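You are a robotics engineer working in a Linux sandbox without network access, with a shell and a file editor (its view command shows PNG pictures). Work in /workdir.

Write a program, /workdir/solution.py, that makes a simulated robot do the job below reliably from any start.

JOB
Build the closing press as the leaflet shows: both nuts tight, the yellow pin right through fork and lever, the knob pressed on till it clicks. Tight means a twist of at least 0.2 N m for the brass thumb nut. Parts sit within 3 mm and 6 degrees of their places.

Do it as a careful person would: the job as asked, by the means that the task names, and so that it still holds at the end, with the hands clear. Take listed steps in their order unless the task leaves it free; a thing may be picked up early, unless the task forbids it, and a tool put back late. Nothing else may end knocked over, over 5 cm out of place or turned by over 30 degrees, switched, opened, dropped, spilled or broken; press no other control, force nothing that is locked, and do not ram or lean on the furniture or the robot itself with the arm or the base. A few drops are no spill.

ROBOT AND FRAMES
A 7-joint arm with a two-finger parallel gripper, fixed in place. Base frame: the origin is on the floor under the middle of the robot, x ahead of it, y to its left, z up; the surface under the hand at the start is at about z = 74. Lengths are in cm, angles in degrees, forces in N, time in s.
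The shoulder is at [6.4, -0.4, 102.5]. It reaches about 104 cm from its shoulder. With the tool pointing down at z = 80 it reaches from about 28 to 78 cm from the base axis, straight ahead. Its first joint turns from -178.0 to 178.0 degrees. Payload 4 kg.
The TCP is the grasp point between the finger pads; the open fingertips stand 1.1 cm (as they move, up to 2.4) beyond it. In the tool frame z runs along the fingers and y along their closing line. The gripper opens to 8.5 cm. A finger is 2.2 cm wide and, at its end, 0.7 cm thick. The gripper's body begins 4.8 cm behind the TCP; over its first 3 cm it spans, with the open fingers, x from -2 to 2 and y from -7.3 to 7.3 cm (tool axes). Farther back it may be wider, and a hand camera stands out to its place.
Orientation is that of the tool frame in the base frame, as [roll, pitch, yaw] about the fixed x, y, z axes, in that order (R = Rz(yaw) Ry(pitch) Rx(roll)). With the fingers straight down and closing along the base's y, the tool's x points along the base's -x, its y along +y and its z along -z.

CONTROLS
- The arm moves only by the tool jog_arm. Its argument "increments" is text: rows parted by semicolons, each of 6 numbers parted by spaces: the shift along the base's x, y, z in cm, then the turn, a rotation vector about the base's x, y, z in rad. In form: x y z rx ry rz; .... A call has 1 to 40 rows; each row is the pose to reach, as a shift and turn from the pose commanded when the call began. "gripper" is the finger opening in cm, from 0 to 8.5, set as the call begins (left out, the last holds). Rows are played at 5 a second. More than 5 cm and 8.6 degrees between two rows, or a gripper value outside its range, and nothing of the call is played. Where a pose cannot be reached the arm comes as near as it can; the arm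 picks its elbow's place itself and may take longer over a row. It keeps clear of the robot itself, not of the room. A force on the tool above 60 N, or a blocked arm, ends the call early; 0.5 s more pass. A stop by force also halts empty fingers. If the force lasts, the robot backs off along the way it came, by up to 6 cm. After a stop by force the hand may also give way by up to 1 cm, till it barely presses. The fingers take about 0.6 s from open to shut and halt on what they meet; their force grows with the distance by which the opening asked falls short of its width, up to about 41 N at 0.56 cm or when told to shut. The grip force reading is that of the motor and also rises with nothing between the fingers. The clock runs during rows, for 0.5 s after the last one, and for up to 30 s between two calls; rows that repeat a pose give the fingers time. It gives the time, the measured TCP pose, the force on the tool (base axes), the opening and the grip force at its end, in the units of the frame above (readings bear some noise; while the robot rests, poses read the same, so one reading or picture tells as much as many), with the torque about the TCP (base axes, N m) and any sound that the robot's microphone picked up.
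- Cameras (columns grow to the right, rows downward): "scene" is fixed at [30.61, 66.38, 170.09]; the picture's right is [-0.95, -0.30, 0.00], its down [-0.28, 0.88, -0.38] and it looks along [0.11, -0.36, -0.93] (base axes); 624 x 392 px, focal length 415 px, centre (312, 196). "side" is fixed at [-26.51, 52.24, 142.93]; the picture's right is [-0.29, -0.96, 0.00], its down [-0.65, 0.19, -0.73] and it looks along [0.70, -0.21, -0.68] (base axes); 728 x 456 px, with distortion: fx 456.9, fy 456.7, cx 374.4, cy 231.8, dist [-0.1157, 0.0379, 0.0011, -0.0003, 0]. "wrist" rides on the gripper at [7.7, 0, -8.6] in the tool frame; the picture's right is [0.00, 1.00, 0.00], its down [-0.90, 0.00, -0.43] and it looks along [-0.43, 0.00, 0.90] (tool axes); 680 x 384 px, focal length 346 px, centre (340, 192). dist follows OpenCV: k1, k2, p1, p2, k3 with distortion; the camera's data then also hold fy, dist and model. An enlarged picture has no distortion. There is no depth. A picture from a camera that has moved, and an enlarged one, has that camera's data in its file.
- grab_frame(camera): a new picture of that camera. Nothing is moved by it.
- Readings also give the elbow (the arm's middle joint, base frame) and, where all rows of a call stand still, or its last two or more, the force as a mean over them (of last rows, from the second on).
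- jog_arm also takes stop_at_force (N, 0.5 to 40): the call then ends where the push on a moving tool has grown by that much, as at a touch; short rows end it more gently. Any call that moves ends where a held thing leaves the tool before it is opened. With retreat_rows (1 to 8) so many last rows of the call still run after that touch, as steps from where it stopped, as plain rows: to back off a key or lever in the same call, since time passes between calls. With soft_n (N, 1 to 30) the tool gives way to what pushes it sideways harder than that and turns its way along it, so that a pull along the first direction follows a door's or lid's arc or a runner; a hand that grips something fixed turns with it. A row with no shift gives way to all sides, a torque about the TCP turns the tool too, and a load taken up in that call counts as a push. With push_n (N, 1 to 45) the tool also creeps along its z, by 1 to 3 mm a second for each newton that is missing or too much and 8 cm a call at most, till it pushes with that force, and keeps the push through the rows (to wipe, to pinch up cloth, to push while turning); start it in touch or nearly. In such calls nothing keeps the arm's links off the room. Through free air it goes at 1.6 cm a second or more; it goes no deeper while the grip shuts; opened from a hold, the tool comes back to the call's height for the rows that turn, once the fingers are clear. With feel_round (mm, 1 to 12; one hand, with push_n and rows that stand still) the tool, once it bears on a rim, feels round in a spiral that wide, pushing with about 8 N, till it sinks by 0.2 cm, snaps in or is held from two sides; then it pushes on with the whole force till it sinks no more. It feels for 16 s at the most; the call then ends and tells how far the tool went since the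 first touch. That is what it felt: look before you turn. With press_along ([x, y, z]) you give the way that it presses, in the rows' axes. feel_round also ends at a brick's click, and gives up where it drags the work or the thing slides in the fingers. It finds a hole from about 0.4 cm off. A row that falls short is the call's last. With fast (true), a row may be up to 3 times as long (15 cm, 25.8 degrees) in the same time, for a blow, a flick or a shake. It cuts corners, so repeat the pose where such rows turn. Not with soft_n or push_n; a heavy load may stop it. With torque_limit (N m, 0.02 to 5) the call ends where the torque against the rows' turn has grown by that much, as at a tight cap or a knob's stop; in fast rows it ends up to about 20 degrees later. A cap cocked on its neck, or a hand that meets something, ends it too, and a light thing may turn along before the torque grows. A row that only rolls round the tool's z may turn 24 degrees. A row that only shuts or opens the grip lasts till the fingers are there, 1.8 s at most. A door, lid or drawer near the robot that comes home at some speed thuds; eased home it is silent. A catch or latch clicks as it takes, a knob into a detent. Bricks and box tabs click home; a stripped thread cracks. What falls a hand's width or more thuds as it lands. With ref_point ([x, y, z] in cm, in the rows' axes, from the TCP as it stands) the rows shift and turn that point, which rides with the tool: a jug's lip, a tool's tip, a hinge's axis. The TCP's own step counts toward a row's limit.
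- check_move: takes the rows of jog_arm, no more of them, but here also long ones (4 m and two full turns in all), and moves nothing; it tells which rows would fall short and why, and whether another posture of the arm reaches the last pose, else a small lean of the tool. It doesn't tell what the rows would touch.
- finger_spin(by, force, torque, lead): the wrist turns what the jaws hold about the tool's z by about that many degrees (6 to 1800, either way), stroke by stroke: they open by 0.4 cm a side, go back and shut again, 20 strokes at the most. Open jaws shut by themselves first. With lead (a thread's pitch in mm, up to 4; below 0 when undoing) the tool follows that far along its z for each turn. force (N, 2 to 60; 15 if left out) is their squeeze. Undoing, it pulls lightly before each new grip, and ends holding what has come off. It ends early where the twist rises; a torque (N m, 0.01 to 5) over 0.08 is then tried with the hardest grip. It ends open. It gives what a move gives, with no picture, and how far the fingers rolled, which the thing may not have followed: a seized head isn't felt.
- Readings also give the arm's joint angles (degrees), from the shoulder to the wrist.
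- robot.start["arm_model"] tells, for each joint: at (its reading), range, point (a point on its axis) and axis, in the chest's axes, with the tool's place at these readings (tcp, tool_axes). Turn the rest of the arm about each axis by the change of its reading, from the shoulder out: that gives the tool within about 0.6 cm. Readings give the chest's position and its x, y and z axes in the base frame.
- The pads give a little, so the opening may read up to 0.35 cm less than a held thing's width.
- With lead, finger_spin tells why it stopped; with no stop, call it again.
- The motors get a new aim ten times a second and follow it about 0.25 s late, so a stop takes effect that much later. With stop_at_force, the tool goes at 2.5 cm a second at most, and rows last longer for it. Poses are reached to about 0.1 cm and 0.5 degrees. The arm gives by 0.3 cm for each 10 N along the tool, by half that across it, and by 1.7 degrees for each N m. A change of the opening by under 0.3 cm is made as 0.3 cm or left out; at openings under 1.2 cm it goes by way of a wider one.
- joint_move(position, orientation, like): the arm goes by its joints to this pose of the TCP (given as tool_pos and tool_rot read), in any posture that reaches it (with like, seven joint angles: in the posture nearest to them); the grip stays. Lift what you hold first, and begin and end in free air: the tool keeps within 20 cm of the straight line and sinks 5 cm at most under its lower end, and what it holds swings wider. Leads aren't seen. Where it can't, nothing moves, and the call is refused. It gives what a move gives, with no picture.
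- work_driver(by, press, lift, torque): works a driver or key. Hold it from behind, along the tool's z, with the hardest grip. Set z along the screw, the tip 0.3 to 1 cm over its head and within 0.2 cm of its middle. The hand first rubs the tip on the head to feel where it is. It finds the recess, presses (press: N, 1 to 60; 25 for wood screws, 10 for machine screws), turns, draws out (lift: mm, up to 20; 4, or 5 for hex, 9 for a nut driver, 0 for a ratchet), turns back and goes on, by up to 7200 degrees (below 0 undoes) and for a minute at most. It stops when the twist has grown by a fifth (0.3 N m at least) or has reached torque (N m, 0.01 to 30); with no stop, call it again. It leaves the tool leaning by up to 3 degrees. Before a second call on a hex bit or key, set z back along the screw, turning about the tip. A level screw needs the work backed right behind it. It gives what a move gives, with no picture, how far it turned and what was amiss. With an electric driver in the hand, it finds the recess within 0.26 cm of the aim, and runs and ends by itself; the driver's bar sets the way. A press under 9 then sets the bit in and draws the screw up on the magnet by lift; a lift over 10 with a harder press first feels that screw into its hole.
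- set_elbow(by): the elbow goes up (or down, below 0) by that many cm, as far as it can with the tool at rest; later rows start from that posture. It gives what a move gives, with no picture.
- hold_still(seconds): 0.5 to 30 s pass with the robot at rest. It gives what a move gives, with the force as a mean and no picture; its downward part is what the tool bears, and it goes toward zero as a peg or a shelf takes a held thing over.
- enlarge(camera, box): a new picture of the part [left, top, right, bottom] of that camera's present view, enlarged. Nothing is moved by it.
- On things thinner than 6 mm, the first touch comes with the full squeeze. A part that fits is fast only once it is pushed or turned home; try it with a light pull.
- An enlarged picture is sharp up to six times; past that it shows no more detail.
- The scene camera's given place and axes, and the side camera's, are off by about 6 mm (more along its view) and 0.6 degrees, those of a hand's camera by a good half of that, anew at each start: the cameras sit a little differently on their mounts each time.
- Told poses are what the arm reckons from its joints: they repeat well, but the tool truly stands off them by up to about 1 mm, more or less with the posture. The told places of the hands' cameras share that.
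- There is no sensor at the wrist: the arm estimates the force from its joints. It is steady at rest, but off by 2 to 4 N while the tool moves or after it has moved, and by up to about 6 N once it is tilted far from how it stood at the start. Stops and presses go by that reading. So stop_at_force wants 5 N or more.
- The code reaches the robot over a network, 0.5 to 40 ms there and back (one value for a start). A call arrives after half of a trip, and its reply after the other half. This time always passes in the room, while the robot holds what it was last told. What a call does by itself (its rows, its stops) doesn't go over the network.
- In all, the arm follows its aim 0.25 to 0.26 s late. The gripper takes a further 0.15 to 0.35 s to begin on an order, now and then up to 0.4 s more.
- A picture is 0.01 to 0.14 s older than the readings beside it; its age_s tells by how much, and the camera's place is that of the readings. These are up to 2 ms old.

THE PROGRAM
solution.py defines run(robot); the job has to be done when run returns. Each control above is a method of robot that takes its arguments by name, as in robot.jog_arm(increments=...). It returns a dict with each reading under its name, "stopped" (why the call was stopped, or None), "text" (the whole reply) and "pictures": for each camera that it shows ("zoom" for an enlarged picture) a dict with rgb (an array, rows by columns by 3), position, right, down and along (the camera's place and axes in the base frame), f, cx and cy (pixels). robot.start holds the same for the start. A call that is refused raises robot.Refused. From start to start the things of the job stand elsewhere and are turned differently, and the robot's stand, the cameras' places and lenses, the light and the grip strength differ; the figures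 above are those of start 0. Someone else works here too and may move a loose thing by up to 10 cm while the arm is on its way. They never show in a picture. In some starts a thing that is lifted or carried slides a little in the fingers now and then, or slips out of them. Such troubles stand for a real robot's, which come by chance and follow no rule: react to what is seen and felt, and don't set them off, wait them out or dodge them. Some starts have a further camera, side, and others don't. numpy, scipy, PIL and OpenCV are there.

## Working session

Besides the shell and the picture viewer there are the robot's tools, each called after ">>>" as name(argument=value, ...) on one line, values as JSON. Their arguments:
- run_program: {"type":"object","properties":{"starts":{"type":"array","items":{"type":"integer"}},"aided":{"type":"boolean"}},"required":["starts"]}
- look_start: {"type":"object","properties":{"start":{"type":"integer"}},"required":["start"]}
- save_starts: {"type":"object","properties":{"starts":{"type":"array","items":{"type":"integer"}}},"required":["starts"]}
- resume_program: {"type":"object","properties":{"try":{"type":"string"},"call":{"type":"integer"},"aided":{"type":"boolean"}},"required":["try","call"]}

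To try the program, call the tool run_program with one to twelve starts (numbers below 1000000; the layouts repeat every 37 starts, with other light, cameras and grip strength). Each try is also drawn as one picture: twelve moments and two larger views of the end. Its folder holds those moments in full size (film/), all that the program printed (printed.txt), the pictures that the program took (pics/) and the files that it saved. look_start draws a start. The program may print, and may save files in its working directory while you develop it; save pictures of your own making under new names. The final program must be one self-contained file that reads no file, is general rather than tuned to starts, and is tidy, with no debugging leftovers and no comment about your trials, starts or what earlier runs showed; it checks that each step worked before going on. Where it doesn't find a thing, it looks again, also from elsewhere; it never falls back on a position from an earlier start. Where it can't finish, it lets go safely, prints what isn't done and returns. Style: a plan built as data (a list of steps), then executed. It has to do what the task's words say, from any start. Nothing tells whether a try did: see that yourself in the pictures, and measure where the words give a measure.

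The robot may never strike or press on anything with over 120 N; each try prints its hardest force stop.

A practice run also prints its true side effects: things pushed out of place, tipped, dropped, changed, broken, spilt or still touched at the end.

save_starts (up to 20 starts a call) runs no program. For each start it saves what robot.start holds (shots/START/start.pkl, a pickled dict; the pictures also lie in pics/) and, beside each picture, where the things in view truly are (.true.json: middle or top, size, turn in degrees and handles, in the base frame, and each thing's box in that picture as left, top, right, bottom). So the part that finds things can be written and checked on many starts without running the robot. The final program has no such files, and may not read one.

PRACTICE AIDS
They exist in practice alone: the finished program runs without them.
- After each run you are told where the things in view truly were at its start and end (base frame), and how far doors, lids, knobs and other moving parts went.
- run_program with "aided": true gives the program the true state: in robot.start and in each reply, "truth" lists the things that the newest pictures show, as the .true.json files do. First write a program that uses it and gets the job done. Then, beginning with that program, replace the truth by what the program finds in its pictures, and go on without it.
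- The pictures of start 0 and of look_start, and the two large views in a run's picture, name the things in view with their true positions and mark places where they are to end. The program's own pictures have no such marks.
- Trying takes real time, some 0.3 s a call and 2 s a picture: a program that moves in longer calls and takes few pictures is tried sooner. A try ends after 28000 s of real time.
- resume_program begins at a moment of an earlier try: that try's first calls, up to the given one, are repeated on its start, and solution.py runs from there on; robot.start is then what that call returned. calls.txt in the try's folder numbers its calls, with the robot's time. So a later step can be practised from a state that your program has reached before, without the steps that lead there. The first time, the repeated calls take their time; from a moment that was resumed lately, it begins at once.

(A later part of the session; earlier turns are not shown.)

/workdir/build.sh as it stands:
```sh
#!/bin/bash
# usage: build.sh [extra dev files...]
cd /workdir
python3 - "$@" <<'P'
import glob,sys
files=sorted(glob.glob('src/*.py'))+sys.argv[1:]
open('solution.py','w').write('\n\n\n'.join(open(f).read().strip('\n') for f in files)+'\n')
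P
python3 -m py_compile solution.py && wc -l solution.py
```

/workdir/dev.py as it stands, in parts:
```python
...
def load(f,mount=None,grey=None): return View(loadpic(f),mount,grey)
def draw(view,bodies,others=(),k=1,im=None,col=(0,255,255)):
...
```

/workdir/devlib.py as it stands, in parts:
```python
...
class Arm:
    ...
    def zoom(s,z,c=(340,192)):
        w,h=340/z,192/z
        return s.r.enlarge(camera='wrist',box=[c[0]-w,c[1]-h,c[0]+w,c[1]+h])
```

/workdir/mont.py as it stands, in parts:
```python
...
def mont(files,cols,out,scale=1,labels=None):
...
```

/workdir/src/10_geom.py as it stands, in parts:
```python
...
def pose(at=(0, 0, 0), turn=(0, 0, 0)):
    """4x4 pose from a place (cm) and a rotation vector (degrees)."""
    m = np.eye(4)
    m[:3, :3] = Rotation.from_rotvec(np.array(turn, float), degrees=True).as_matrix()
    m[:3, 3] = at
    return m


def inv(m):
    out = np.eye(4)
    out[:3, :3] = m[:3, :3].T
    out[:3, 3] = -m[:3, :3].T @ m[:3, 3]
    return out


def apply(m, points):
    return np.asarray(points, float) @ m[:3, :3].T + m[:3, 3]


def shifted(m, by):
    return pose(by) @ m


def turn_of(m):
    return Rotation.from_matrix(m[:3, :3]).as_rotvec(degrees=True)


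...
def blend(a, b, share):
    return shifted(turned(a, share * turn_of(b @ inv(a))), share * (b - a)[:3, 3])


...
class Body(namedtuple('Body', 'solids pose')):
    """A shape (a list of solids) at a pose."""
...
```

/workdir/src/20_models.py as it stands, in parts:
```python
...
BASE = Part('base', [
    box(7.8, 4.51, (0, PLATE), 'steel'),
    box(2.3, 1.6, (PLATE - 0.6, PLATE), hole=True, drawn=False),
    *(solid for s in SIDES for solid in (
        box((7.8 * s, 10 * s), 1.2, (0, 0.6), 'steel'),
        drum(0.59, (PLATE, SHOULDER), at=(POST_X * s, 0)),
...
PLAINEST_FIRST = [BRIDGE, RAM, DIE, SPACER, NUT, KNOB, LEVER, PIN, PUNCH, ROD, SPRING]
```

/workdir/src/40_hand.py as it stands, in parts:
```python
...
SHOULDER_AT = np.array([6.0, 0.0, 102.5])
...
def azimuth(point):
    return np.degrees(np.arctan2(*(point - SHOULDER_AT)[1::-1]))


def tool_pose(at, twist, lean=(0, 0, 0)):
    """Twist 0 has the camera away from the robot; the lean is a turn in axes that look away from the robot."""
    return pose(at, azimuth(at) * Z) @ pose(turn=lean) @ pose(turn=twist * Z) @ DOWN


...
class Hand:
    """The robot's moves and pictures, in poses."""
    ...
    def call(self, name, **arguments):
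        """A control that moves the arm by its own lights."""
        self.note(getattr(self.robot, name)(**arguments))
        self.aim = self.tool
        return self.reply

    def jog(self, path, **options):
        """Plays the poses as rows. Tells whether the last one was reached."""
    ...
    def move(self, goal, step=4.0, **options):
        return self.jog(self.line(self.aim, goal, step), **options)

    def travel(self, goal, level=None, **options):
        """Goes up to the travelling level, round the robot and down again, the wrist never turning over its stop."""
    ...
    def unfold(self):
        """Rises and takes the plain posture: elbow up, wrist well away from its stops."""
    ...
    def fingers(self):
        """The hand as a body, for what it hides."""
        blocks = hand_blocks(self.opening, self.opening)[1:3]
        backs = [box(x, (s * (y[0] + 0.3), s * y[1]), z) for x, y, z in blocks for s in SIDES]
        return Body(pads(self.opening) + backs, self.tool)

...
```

```bash
cd /workdir; cat runs/012_start3/log.txt | cut -c1-230
cat > show.py <<'E'
"""show.py run idx... : overlays of logged fits"""
from dev import *
PARTS={p.name:p for p in [BASE]+PLAINEST_FIRST}
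def fingers_body(w,P):
    h=Hand.__new__(Hand); h.opening=w; h.tool=P; return h.fingers()
def getfit(run,i):
    D=pickle.load(open(f'/workdir/runs/{run}/fits.pkl','rb')); f=D['fits'][i]
    fs=sorted(glob.glob(f'/workdir/runs/{run}/pics/*zoom.png'),key=lambda s:int(os.path.basename(s).split('_')[0]))
    V=[]
    for n,c in zip(f['pics'],f['cams']):
        v=load(fs[n-1],None,f['grey']); v.pose=c; V.append(v)
    O=[Body(PARTS[n].solids,p) if isinstance(n,str) else fingers_body(n,p) for n,p in f['others']]
    return f,V,O,PARTS[f['part']]
if __name__=='__main__':
    run=sys.argv[1]; ims=[];lab=[]
    for a in sys.argv[2:]:
        if '_' in a: run=a; continue
        f,V,O,part=getfit(run,int(a))
        for v in V: ims.append(draw(v,[Body(part.solids,f['fit'][0])],O)); lab.append(f"{run} {a} {f['who']} {f['fit'][1]:.2f}")
    mont(ims,3,'/workdir/v/a.png',1,lab)
E
cat mont.py
```

```text
  #1 t3  travel<unfold<find_base {'gripper': 8.5} p[51.94, 2.26, 114.02] F[0.9, -0.5, 1.6] w8.52 q3=110 q7=78  
  #2 t10 joint_move unfold<find_base {'position': [51.94694061020342, 2.2087662987378707, 114.0], 'orientation': [180.0, 0.0, 102.75221016209801], 'like': [np.float64(2.752210162098011), 20, 0, 70, 0, 90, np.float64(100.0)]} p[51.
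 fit0 confirm_base base score 0.89 n460 d[0.29 0.17 0.04] r[ 0.   0.  -0.6] 
STEP die into the pocket
 fit1 examine die score 0.85 n524 d[-0.02 -0.07 -0.06] r[ 0.   0.  -0.5] truth-fit [0.08 0.06 0.08] tilt 0 yaw -21.0
 grip cost 64 pick [np.float64(138.0), array([-3., -4.,  0.])] place [np.float64(71.0), array([-5.,  2.,  0.])] r 58.769 8643 cpu 0.153
  #48 t90  travel<take<fetch {'gripper': 4.0} p[60.69, 21.54, 80.16] F[1.0, 0.1, -0.7] w4.05 q3=-2 q7=131  
 fit2 take die score 0.96 n479 d[0.09 0.05 0.  ] r[ 0.  0. -0.] truth-fit [-0.01  0.01  0.08] tilt 0 yaw -21.0
  #50 t91  take<fetch  p[60.83, 21.6, 80.24] F[0.7, 0.0, -0.8] w4.05 q3=-2 q7=131  
  #51 t92  take<fetch {'stop_at_force': 7} p[60.77, 21.62, 77.42] F[0.9, 0.1, 0.6] w4.05 q3=-2 q7=131  
  #52 t93  settle<take<fetch  p[60.83, 21.48, 77.4] F[0.9, 0.3, 0.7] w4.05 q3=-2 q7=131  
  #53 t94  settle<take<fetch  p[60.76, 21.6, 77.52] F[0.4, -0.7, 0.2] w4.05 q3=-2 q7=131  
  #54 t95  settle<take<fetch  p[60.81, 21.48, 77.37] F[1.1, -0.4, -0.5] w4.05 q3=-2 q7=131  
  #55 t96  grip<take<fetch {'gripper': 0.0} p[60.81, 21.49, 77.37] F[1.4, -0.1, -0.6] w3.0 q3=-2 q7=131  {'mean force': [1.33, -0.17, -0.56]}
  #56 t97  take<fetch  p[60.79, 21.56, 78.91] F[0.5, -0.2, -4.0] w3.0 q3=-2 q7=131  
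 fit3 check_hold die score 0.94 n507 d[ 0.05  0.03 -0.07] r[-0.2 -0.6 -0.1] truth-fit [ 0.02 -0.05  0.03] tilt 0 yaw -21.0
  #58 t102  travel<line_up<slide_in  p[50.82, 15.65, 80.16] F[2.0, -0.1, -0.8] w3.0 q3=11 q7=74  
 fit4 check_hold die score 0.90 n188 d[-0.06 -0.01  0.01] r[ 0.1  0.6 -0.1] truth-fit [0.07 0.07 0.09] tilt 1 yaw -90.0
 fit5 sight_host base score 0.92 n271 d[0.08 0.04 0.04] r[ 0.  0. -0.] 
  #61 t103  line_up<slide_in  p[50.97, 15.68, 79.89] F[0.8, -1.4, -1.1] w3.0 q3=12 q7=72  
  #62 t104  line_up<slide_in {'stop_at_force': 7} p[50.98, 15.71, 79.42] F[0.5, -1.1, -1.0] w3.0 q3=12 q7=72  
  #63 t105  settle<line_up<slide_in  p[51.0, 15.67, 79.34] F[0.9, -1.3, -1.1] w3.0 q3=12 q7=72  
  #64 t106  settle<line_up<slide_in  p[50.85, 15.73, 79.37] F[1.2, -1.3, -1.5] w3.0 q3=12 q7=72  
  #65 t106  settle<line_up<slide_in  p[50.96, 15.59, 79.41] F[1.5, -0.6, -1.7] w3.0 q3=12 q7=72  
  #66 t108  advance<slide_in {'stop_at_force': 7} p[50.97, 15.6, 78.83] F[1.2, 0.1, -1.2] w3.0 q3=12 q7=72 stopped in row 4: the force on the tool changed by as much as was asked; the commanded pose now lies on the row's line, as 
left 0.355
  #67 t110  grip<let_go<slide_in {'gripper': 4.0} p[50.97, 15.6, 78.83] F[1.3, 0.0, 0.8] w4.05 q3=12 q7=72  {'mean force': [1.2, 0.01, 0.52]}
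  #68 t111  let_go<slide_in  p[50.96, 15.6, 81.34] F[0.6, 0.5, 0.3] w4.05 q3=12 q7=72  
 fit6 inspect die score 0.97 n265 d[ 0.03 -0.06 -0.33] r[ 0.7 -0.3  0.1] truth-fit [0.08 0.08 0.14] tilt 0 yaw -90.0
STEP left spring
 fit7 examine spring score 0.92 n332 d[-0.04  0.01 -0.05] r[0. 0. 0.] truth-fit [0.03 0.04 0.01] tilt 0 yaw -173.0
 grip cost 97 pick [np.float64(-58.0), array([-21., -13.,   0.])] place [np.float64(-25.0), array([-11., -23.,   0.])] r 32.908 10464 cpu 0.962
  #79 t128  travel<take<fetch {'gripper': 2.76} p[35.14, 15.25, 82.34] F[0.7, 0.3, -0.1] w2.76 q3=30 q7=-116  
 fit8 take spring score 0.79 n268 d[-0.07  0.08  0.  ] r[0. 0. 0.] truth-fit [ 0.1  -0.05  0.01] tilt 0 yaw -173.0
  #81 t129  take<fetch  p[35.09, 15.37, 82.36] F[0.8, -0.8, 0.0] w2.76 q3=29 q7=-116  
  #82 t131  take<fetch {'stop_at_force': 7} p[35.1, 15.34, 78.98] F[0.7, -0.4, 1.7] w2.76 q3=34 q7=-120  
  #83 t131  settle<take<fetch  p[35.1, 15.34, 79.12] F[0.3, -0.5, 1.6] w2.76 q3=34 q7=-120  
  #84 t132  settle<take<fetch  p[35.15, 15.2, 79.12] F[0.0, -0.4, 1.2] w2.76 q3=34 q7=-120  
  #85 t133  settle<take<fetch  p[35.19, 15.29, 79.0] F[-0.3, -0.1, 1.7] w2.76 q3=34 q7=-120  
  #86 t135  grip<take<fetch {'gripper': 0.0} p[35.19, 15.3, 79.0] F[-0.4, 0.0, 1.8] w1.8 q3=34 q7=-120  {'mean force': [-0.38, 0.03, 1.65]}
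  #87 t136  take<fetch  p[35.18, 15.26, 80.55] F[-0.7, 0.2, -0.6] w1.8 q3=32 q7=-118  
 fit9 check_hold spring score 0.78 n237 d[-0.    0.04  0.09] r[ 0.2 -2.9  0.3] truth-fit [ 0.2  -0.02  0.21] tilt 1 yaw -173.0
  #89 t138  travel<line_up<slide_in  p[50.17, 21.06, 93.0] F[0.4, 0.2, -0.3] w1.8 q3=5 q7=-61  
 fit10 check_hold spring score 0.80 n301 d[-0.07 -0.02  0.07] r[-0.1  2.4 -0.1] truth-fit [ 0.12 -0.03  0.32] tilt 3 yaw -143.0
 fit11 sight_host base score 0.97 n276 d[ 0.03 -0.02  0.06] r[ 0.  0. -0.] 
  #92 t139  line_up<slide_in  p[50.17, 21.09, 92.83] F[-0.3, 0.0, 0.1] w1.8 q3=2 q7=-57  
  #93 t140  line_up<slide_in {'stop_at_force': 7} p[50.21, 21.06, 92.31] F[0.2, 0.2, 0.4] w1.8 q3=3 q7=-57  
  #94 t141  settle<line_up<slide_in  p[50.25, 20.91, 92.32] F[-0.2, 0.1, 0.1] w1.8 q3=3 q7=-57  
  #95 t142  settle<line_up<slide_in  p[50.15, 20.99, 92.32] F[0.5, 0.4, -0.3] w1.8 q3=3 q7=-57  
  #96 t143  settle<line_up<slide_in  p[50.25, 20.97, 92.4] F[0.1, -0.1, -0.4] w1.8 q3=3 q7=-57  
  #97 t146  advance<slide_in {'stop_at_force': 7} p[50.22, 21.0, 88.38] F[0.8, -0.5, -0.4] w1.8 q3=7 q7=-62 stopped in row 16: the force on the tool changed by as much as was asked; the commanded pose now lies on the row's line, a
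left 7.432
TROUBLE the spring stuck
import sys,cv2,numpy as np
def mont(files,cols,out,scale=1,labels=None):
    ims=[cv2.imread(f) if isinstance(f,str) else f for f in files]
    h=max(i.shape[0] for i in ims);w=max(i.shape[1] for i in ims)
    rows=(len(ims)+cols-1)//cols
    M=np.zeros((rows*h,cols*w,3),np.uint8)
    for k,i in enumerate(ims):
        i=i.copy()
        if labels: cv2.putText(i,str(labels[k]),(4,16),0,0.55,(0,255,255),1)
        M[k//cols*h:k//cols*h+i.shape[0],k%cols*w:k%cols*w+i.shape[1]]=i
    if scale!=1: M=cv2.resize(M,None,fx=scale,fy=scale,interpolation=cv2.INTER_AREA if scale<1 else cv2.INTER_CUBIC)
    cv2.imwrite(out,M)
if __name__=='__main__':
    mont(sys.argv[4:],int(sys.argv[2]),sys.argv[1],float(sys.argv[3]),[f.split('/')[-1] for f in sys.argv[4:]])
```

```bash
cd /workdir; cat > x/t3.py <<'E'
def note(*a): pass
def run(robot):
    import pickle
    h=Hand(robot); h.ceiling=105; h.unfold()
    at=SHOULDER_AT*(X+Y)+apply(pose(turn=azimuth(h.aim[:3,3])*Z),[42,0,100]); h.travel(tool_pose(at,70))
    L=[]
    def step(d,tag,n=1,rep=0,**k):
        a=h.aim; g=shifted(a,d); h.jog([blend(a,g,(i+1)/n) for i in range(n)]+[g]*rep,**k)
        L.append((tag,h.aim,h.tool,h.reply['joint angles'],h.reply['wrist_force']))
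    for ax,v in (('x',X),('y',Y),('z',Z)):
        for s in (1,-1):
            for i in range(8): step(s*0.03*v,ax+'%+d'%s)
    for i in range(4): step(0*X,'rest',1,3)
    for i in range(10): step(-0.3*Z,'down')
    for i in range(6): step(-0.6*Z,'down3',3)
    for i in range(6): step(-0.6*Z,'downF',3,stop_at_force=7)
    for i in range(6): step((-1)**i*1.0*Z,'updown',4)
    for i in range(6): step((-1)**i*1.0*Z,'updownrep',4,5)
    pickle.dump(L,open('L.pkl','wb'))
E
./build.sh x/t3.py
```

```text
1213 solution.py
```

>>> run_program(starts=[3])

```text
start 3: the program ran to its end; ended at 94 s after 89 calls; force stops 0; side effects: none; picture: runs/013_start3/film.png
truly, at the start (base frame, cm): brass die middle [60.9, 21.5, 75.1], turned -21.0 degrees; ram bar middle [38.5, 28.1, 74.7], turned -98.0 degrees; black punch middle [52.2, -9.1, 75.9], turned 127.0 degrees; blue bridge middle [37.5, 0.6, 76.5], turned -54.0 degrees; push rod middle [55.8, 26.3, 75.9], turned -74.0 degrees; steel lever middle [28.8, 45.6, 75.4], turned 168.0 degrees; yellow pivot pin middle [62.0, 5.3, 74.6], turned 11.0 degrees; return spring middle [40.8, 16.4, 76.2], turned -21.0 degrees; red spacer middle [62.1, 11.0, 75.0], turned -92.0 degrees; return spring middle [35.8, 14.9, 76.2], turned -173.0 degrees; red spacer middle [55.6, 5.7, 75.0], turned -102.0 degrees; black ball knob middle [27.9, 20.4, 75.3], turned -63.0 degrees; brass thumb nut middle [45.9, 36.1, 74.7], turned 126.0 degrees; brass thumb nut middle [53.7, 35.7, 74.7], turned -59.0 degrees; pin rack middle [54.0, -2.5, 75.1], turned -90.0 degrees; leaflet middle [77.1, 21.0, 87.3], turned -94.0 degrees
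truly, at the end (base frame, cm): brass die middle [60.9, 21.5, 75.1], turned -21.0 degrees; ram bar middle [38.5, 28.1, 74.7], turned -98.0 degrees; black punch middle [52.2, -9.1, 75.9], turned 127.0 degrees; blue bridge middle [37.5, 0.6, 76.5], turned -54.0 degrees; push rod middle [55.8, 26.3, 75.9], turned -74.0 degrees; steel lever middle [28.8, 45.6, 75.4], turned 168.0 degrees; yellow pivot pin middle [62.0, 5.3, 74.6], turned 11.0 degrees; return spring middle [40.8, 16.4, 76.2], turned -21.0 degrees; red spacer middle [62.1, 11.0, 75.0], turned -92.0 degrees; return spring middle [35.8, 14.9, 76.2], turned -173.0 degrees; red spacer middle [55.6, 5.7, 75.0], turned -102.0 degrees; black ball knob middle [27.9, 20.4, 75.3], turned -63.0 degrees; brass thumb nut middle [45.9, 36.1, 74.7], turned 126.0 degrees; brass thumb nut middle [53.7, 35.7, 74.7], turned -59.0 degrees; pin rack middle [54.0, -2.5, 75.1], turned -90.0 degrees; leaflet middle [77.1, 21.0, 87.3], turned -94.0 degrees
```

```bash
cd /workdir; python3 -c "
from dev import *
L=pickle.load(open('runs/013_start3/L.pkl','rb'))
for tag,a,t,q,F in L: print(tag,((t-a)[:3,3]*10).round(1),turn_of(t@inv(a)).round(1),end=' | ' if tag[0] in 'xyz' else '\n')
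"
```

```text
x+1 [-0.2  0.3 -0.1] [ 0.1 -0.2  0.4] | x+1 [-0.5  0.3 -0.1] [ 0.1 -0.2  0.4] | x+1 [0.3 0.1 0. ] [ 0.1 -0.2  0.4] | x+1 [-0.   0.2  0. ] [ 0.1 -0.2  0.4] | x+1 [-0.3  0.2  0.1] [ 0.1 -0.2  0.4] | x+1 [ 0.2  0.6 -0.2] [ 0.2 -0.2  0.4] | x+1 [-0.3  0.3  0.1] [ 0.1 -0.2  0.4] | x+1 [-0.6  0.3  0.1] [ 0.1 -0.2  0.4] | x-1 [-0.3  0.3  0.1] [ 0.1 -0.2  0.4] | x-1 [-0.   0.3  0.1] [ 0.1 -0.2  0.4] | x-1 [0.3 0.3 0.1] [ 0.1 -0.2  0.4] | x-1 [0.6 0.3 0.1] [ 0.1 -0.2  0.4] | x-1 [-0.   0.4  0.2] [ 0.1 -0.2  0.4] | x-1 [0.3 0.4 0.2] [ 0.1 -0.2  0.4] | x-1 [0.6 0.4 0.1] [ 0.1 -0.2  0.4] | x-1 [-0.   0.8  0.1] [ 0.1 -0.2  0.4] | y+1 [0.1 0.4 0.1] [ 0.1 -0.2  0.4] | y+1 [0.1 0.1 0. ] [ 0.1 -0.2  0.4] | y+1 [ 0.1 -0.2  0.1] [ 0.1 -0.2  0.4] | y+1 [0.4 0.7 0. ] [ 0.1 -0.2  0.4] | y+1 [ 0.4  0.2 -0.1] [ 0.1 -0.2  0.4] | y+1 [ 0.4 -0.1  0. ] [ 0.1 -0.2  0.4] | y+1 [ 0.4 -0.4  0. ] [ 0.1 -0.2  0.4] | y+1 [-0.4  0.7  0.1] [ 0.1 -0.2  0.4] | y-1 [-0.4  0.8  0.2] [ 0.1 -0.2  0.4] | y-1 [-0.6  0.2  0. ] [ 0.1 -0.2  0.4] | y-1 [ 0.5 -0.1  0.3] [ 0.1 -0.2  0.4] | y-1 [0.4 0.3 0.2] [ 0.1 -0.2  0.4] | y-1 [0.4 0.6 0.3] [ 0.1 -0.2  0.4] | y-1 [-0.  -0.1  0.2] [ 0.1 -0.2  0.4] | y-1 [0.1 0.3 0.2] [ 0.1 -0.2  0.4] | y-1 [0.1 0.6 0.2] [ 0.1 -0.2  0.4] | z+1 [-0.   0.6 -0.1] [ 0.1 -0.2  0.4] | z+1 [-0.   0.6 -0.4] [ 0.1 -0.2  0.4] | z+1 [-0.   0.7  0.4] [ 0.1 -0.2  0.4] | z+1 [-0.   0.7  0. ] [ 0.1 -0.2  0.4] | z+1 [-0.   0.7 -0.3] [ 0.1 -0.2  0.4] | z+1 [-0.   0.8  0.4] [ 0.1 -0.2  0.4] | z+1 [-0.   0.8  0.1] [ 0.1 -0.2  0.4] | z+1 [-0.   0.8 -0.2] [ 0.1 -0.2  0.4] | z-1 [-0.   0.8  0.1] [ 0.1 -0.2  0.4] | z-1 [-0.   0.8  0.4] [ 0.1 -0.2  0.4] | z-1 [-0.   0.8  0.7] [ 0.1 -0.2  0.4] | z-1 [ 0.2  0.6 -0.1] [ 0.1 -0.2  0.4] | z-1 [0.2 0.6 0.3] [ 0.1 -0.2  0.4] | z-1 [0.2 0.6 0.6] [ 0.1 -0.2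  0.4] | z-1 [ 0.1  0.5 -0.3] [ 0.1 -0.2  0.4] | z-1 [0.1 0.5 0.1] [ 0.1 -0.2  0.4] | rest [0.1 0.5 0.1] [ 0.1 -0.2  0.4]
rest [0.1 0.5 0.1] [ 0.1 -0.2  0.4]
rest [0.1 0.5 0.1] [ 0.1 -0.2  0.4]
rest [0.1 0.5 0.1] [ 0.1 -0.2  0.4]
down [-0.2  0.5 -0.3] [ 0.2 -0.2  0.4]
down [-0.2  0.6  0.6] [ 0.1 -0.2  0.4]
down [ 0.2  0.4 -0.3] [ 0.1 -0.2  0.4]
down [ 0.3  0.5 -0. ] [ 0.1 -0.2  0.4]
down [-0.1  0.5 -0.3] [ 0.2 -0.2  0.4]
down [0.3 0.4 0.4] [ 0.1 -0.2  0.4]
down [0.1 0.4 0.2] [ 0.2 -0.2  0.4]
down [ 0.1  0.4 -0.4] [ 0.2 -0.2  0.4]
down [0.2 0.3 0.6] [ 0.1 -0.2  0.4]
down [ 0.2  0.4 -0.2] [ 0.1 -0.2  0.4]
down3 [-0.2  0.4 -0.5] [ 0.2 -0.2  0.4]
down3 [0.4 0.6 0.4] [ 0.1 -0.2  0.4]
down3 [0.4 0.5 0.6] [ 0.1 -0.2  0.4]
down3 [0.4 0.4 0.2] [ 0.1 -0.2  0.4]
down3 [ 0.2  0.4 -0.2] [ 0.1 -0.2  0.4]
down3 [0.4 0.5 0.2] [ 0.2 -0.2  0.4]
downF [ 0.4  0.5 -0.6] [ 0.1 -0.2  0.4]
downF [ 0.3  0.6 -0.1] [ 0.1 -0.2  0.4]
downF [ 0.4  0.5 -0. ] [ 0.2 -0.2  0.4]
downF [0.1 0.1 0.4] [ 0.1 -0.2  0.4]
downF [ 0.2  0.  -0.1] [ 0.2 -0.2  0.4]
downF [ 0.5  0.4 -0.5] [ 0.1 -0.2  0.4]
updown [-0.   0.3  0.3] [ 0.1 -0.2  0.4]
updown [-0.   0.2  0.4] [ 0.1 -0.2  0.4]
updown [-0.2  0.   0.3] [ 0.1 -0.2  0.4]
updown [-0.   0.   0.1] [ 0.1 -0.2  0.4]
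updown [-0.5 -0.1 -0.2] [ 0.1 -0.2  0.4]
updown [0.1 0.1 0.2] [ 0.1 -0.2  0.4]
updownrep [-0.1  0.2 -0.2] [ 0.1 -0.2  0.4]
updownrep [ 0.4  0.3 -0.1] [ 0.1 -0.2  0.4]
updownrep [-0.3  0.1  0.1] [ 0.1 -0.2  0.4]
updownrep [-0.1  0.1  0.3] [ 0.1 -0.2  0.4]
updownrep [0.2 0.2 0.1] [ 0.1 -0.2  0.4]
updownrep [ 0.1  0.  -0. ] [ 0.1 -0.2  0.4]
```

```bash
cd /workdir; python3 show.py 012_start3 2 4 5 6 8 9 10 11
```

```text
(no output)
```

View /workdir/v/a.png

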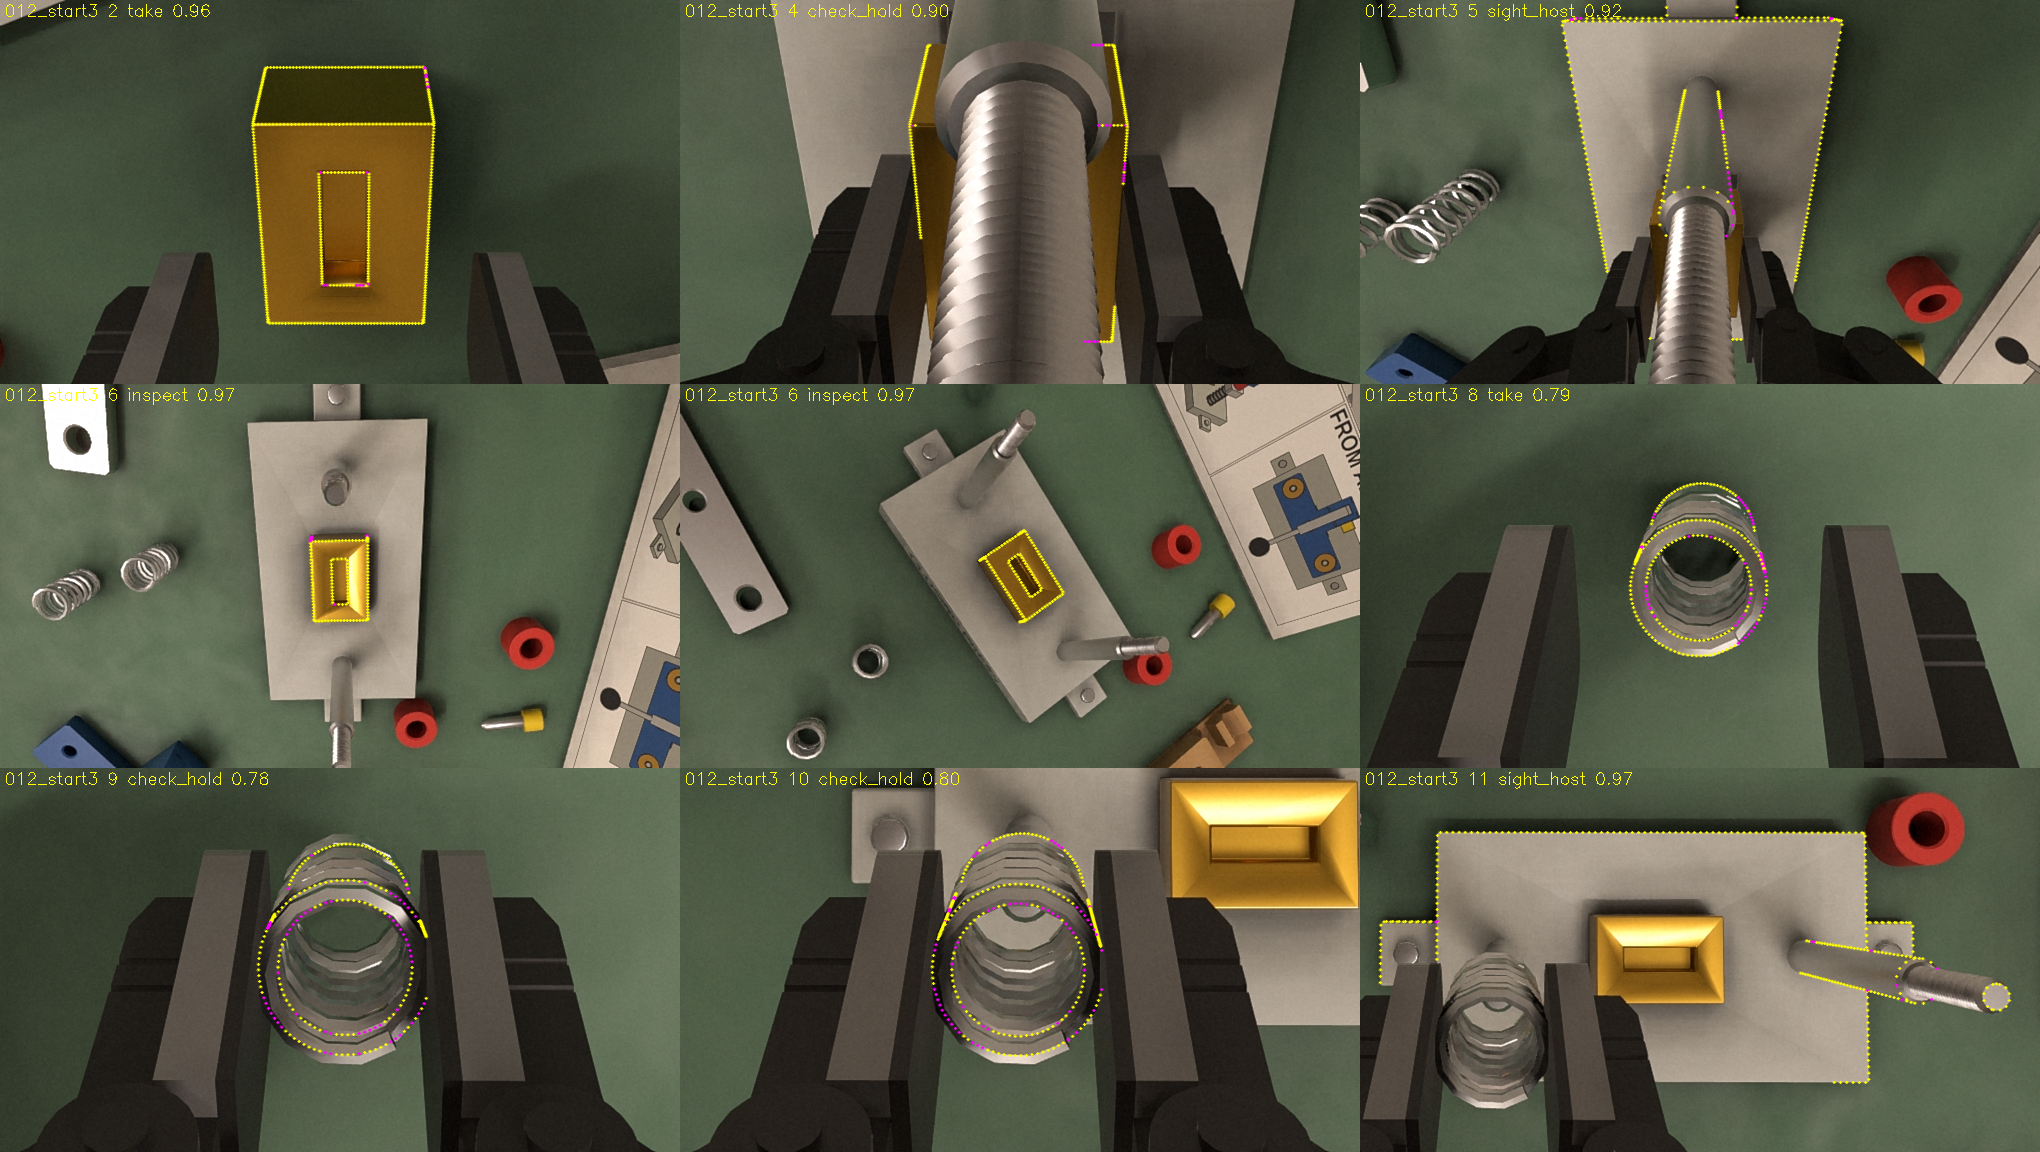

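```bash
cd /workdir; cat > x/t4.py <<'E'
def note(*a): pass
def run(robot):
    h=Hand(robot); a0=h.aim
    def show(tag): print(tag,np.round((h.tool-a0)[:3,3],2),np.round(turn_of(h.tool@inv(a0)),1),h.reply['wrist_force'],h.reply['time_s'],(h.reply['stopped'] or '')[:150])
    def rows(n): return '; '.join(['0 0 0 0 0 0']*n)
    h.move(shifted(a0,-2*Z),step=0.3,stop_at_force=15); show('F15')
    h.move(shifted(a0,0.6*Z),step=0.5); show('back')
    h.call('jog_arm',increments=rows(8),push_n=10,soft_n=3,press_along=[0,0,-1]); show('push')
    h.call('jog_arm',increments=rows(8),push_n=10,soft_n=3,press_along=[0,0,-1]); show('push')
    h.move(shifted(h.aim,-2*Z),step=0.4,soft_n=3); show('soft')
    print(h.reply['text'][:100])
E
./build.sh x/t4.py
```

```text
1205 solution.py
```

>>> resume_program(try="012_start3", call=97)

```text
start 3: the program ran to its end; ended at 156 s after 5 calls; force stops 0; side effects: press spring is still touched; picture: runs/014_start3/film.png
truly, at the start (base frame, cm): brass die middle [60.9, 21.5, 75.1], turned -21.0 degrees; ram bar middle [38.5, 28.1, 74.7], turned -98.0 degrees; black punch middle [52.2, -9.1, 75.9], turned 127.0 degrees; blue bridge middle [37.5, 0.6, 76.5], turned -54.0 degrees; push rod middle [55.8, 26.3, 75.9], turned -74.0 degrees; steel lever middle [28.8, 45.6, 75.4], turned 168.0 degrees; yellow pivot pin middle [62.0, 5.3, 74.6], turned 11.0 degrees; return spring middle [40.8, 16.4, 76.2], turned -21.0 degrees; red spacer middle [62.1, 11.0, 75.0], turned -92.0 degrees; return spring middle [35.8, 14.9, 76.2], turned -173.0 degrees; red spacer middle [55.6, 5.7, 75.0], turned -102.0 degrees; black ball knob middle [27.9, 20.4, 75.3], turned -63.0 degrees; brass thumb nut middle [45.9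, 36.1, 74.7], turned 126.0 degrees; brass thumb nut middle [53.7, 35.7, 74.7], turned -59.0 degrees; pin rack middle [54.0, -2.5, 75.1], turned -90.0 degrees; leaflet middle [77.1, 21.0, 87.3], turned -94.0 degrees
truly, at the end (base frame, cm): brass die middle [51.0, 15.5, 75.9], turned -90.0 degrees; ram bar middle [38.5, 28.1, 74.7], turned -98.0 degrees; black punch middle [52.2, -9.1, 75.9], turned 127.0 degrees; blue bridge middle [37.5, 0.6, 76.5], turned -54.0 degrees; push rod middle [55.8, 26.3, 75.9], turned -74.0 degrees; steel lever middle [28.8, 45.6, 75.4], turned 168.0 degrees; yellow pivot pin middle [62.0, 5.3, 74.6], turned 11.0 degrees; return spring middle [40.8, 16.4, 76.2], turned -21.0 degrees; red spacer middle [62.1, 11.0, 75.0], turned -92.0 degrees; return spring middle [51.0, 21.0, 78.6], turned -143.0 degrees; red spacer middle [55.6, 5.7, 75.0], turned -102.0 degrees; black ball knob middle [27.9, 20.4, 75.3], turned -63.0 degrees; brass thumb nut middle [45.9, 36.1, 74.7], turned 126.0 degrees; brass thumb nut middle [53.7, 35.7, 74.7], turned -59.0 degrees; pin rack middle [54.0, -2.5, 75.1], turned -90.0 degrees; leaflet middle [77.1, 21.0, 87.3], turned -94.0 degrees
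F15 [-0.05  0.   -2.06] [-0.   0.   0.1] [0.6, 0.3, -0.6] 148.3 
back [0.   0.02 0.63] [-0.2  0.2  0. ] [0.7, 0.1, -0.2] 150.0 
push [-0.01  0.02 -2.04] [-0.2  0.2  0. ] [0.5, 1.2, 0.5] 152.1 
push [ 0.05  0.02 -5.05] [-0.1  0.8  0.6] [0.4, -0.6, 0.0] 154.3 
soft [ 0.01  0.   -7.03] [-0.1  0.8  0.6] [-0.2, -0.5, 0.3] 156.0 
time_s: 156.0
tool_pos: [50.23, 20.97, 81.35]
tool_rot: [-180.0, -24.9, 0.8]
wrist_force: [-0.2, -0.
```

```bash
cd /workdir && ls && wc -l src/*.py x/*.py && cat build.sh
```

```text
__pycache__
base3.npy
build.sh
cam.npy
dev.py
devlib.py
layouts.pkl
m1.py
m2.py
m3.py
m4.py
m5.py
m6.py
m7.py
mont.py
mount10.npy
mount3.npy
pics
runs
shots
show.py
solution.py
src
start0
t_base.py
t_col.py
t_spot.py
v
x
  216 src/10_geom.py
  109 src/20_models.py
  231 src/30_vision.py
   62 src/35_spot.py
  159 src/40_hand.py
  160 src/50_bench.py
   71 src/60_grip.py
  174 src/70_build.py
   66 x/log.py
   22 x/t1.py
    7 x/t2.py
   19 x/t3.py
   11 x/t4.py
 1307 total
#!/bin/bash
# usage: build.sh [extra dev files...]
cd /workdir
python3 - "$@" <<'P'
import glob,sys
files=sorted(glob.glob('src/*.py'))+sys.argv[1:]
open('solution.py','w').write('\n\n\n'.join(open(f).read().strip('\n') for f in files)+'\n')
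P
python3 -m py_compile solution.py && wc -l solution.py
```

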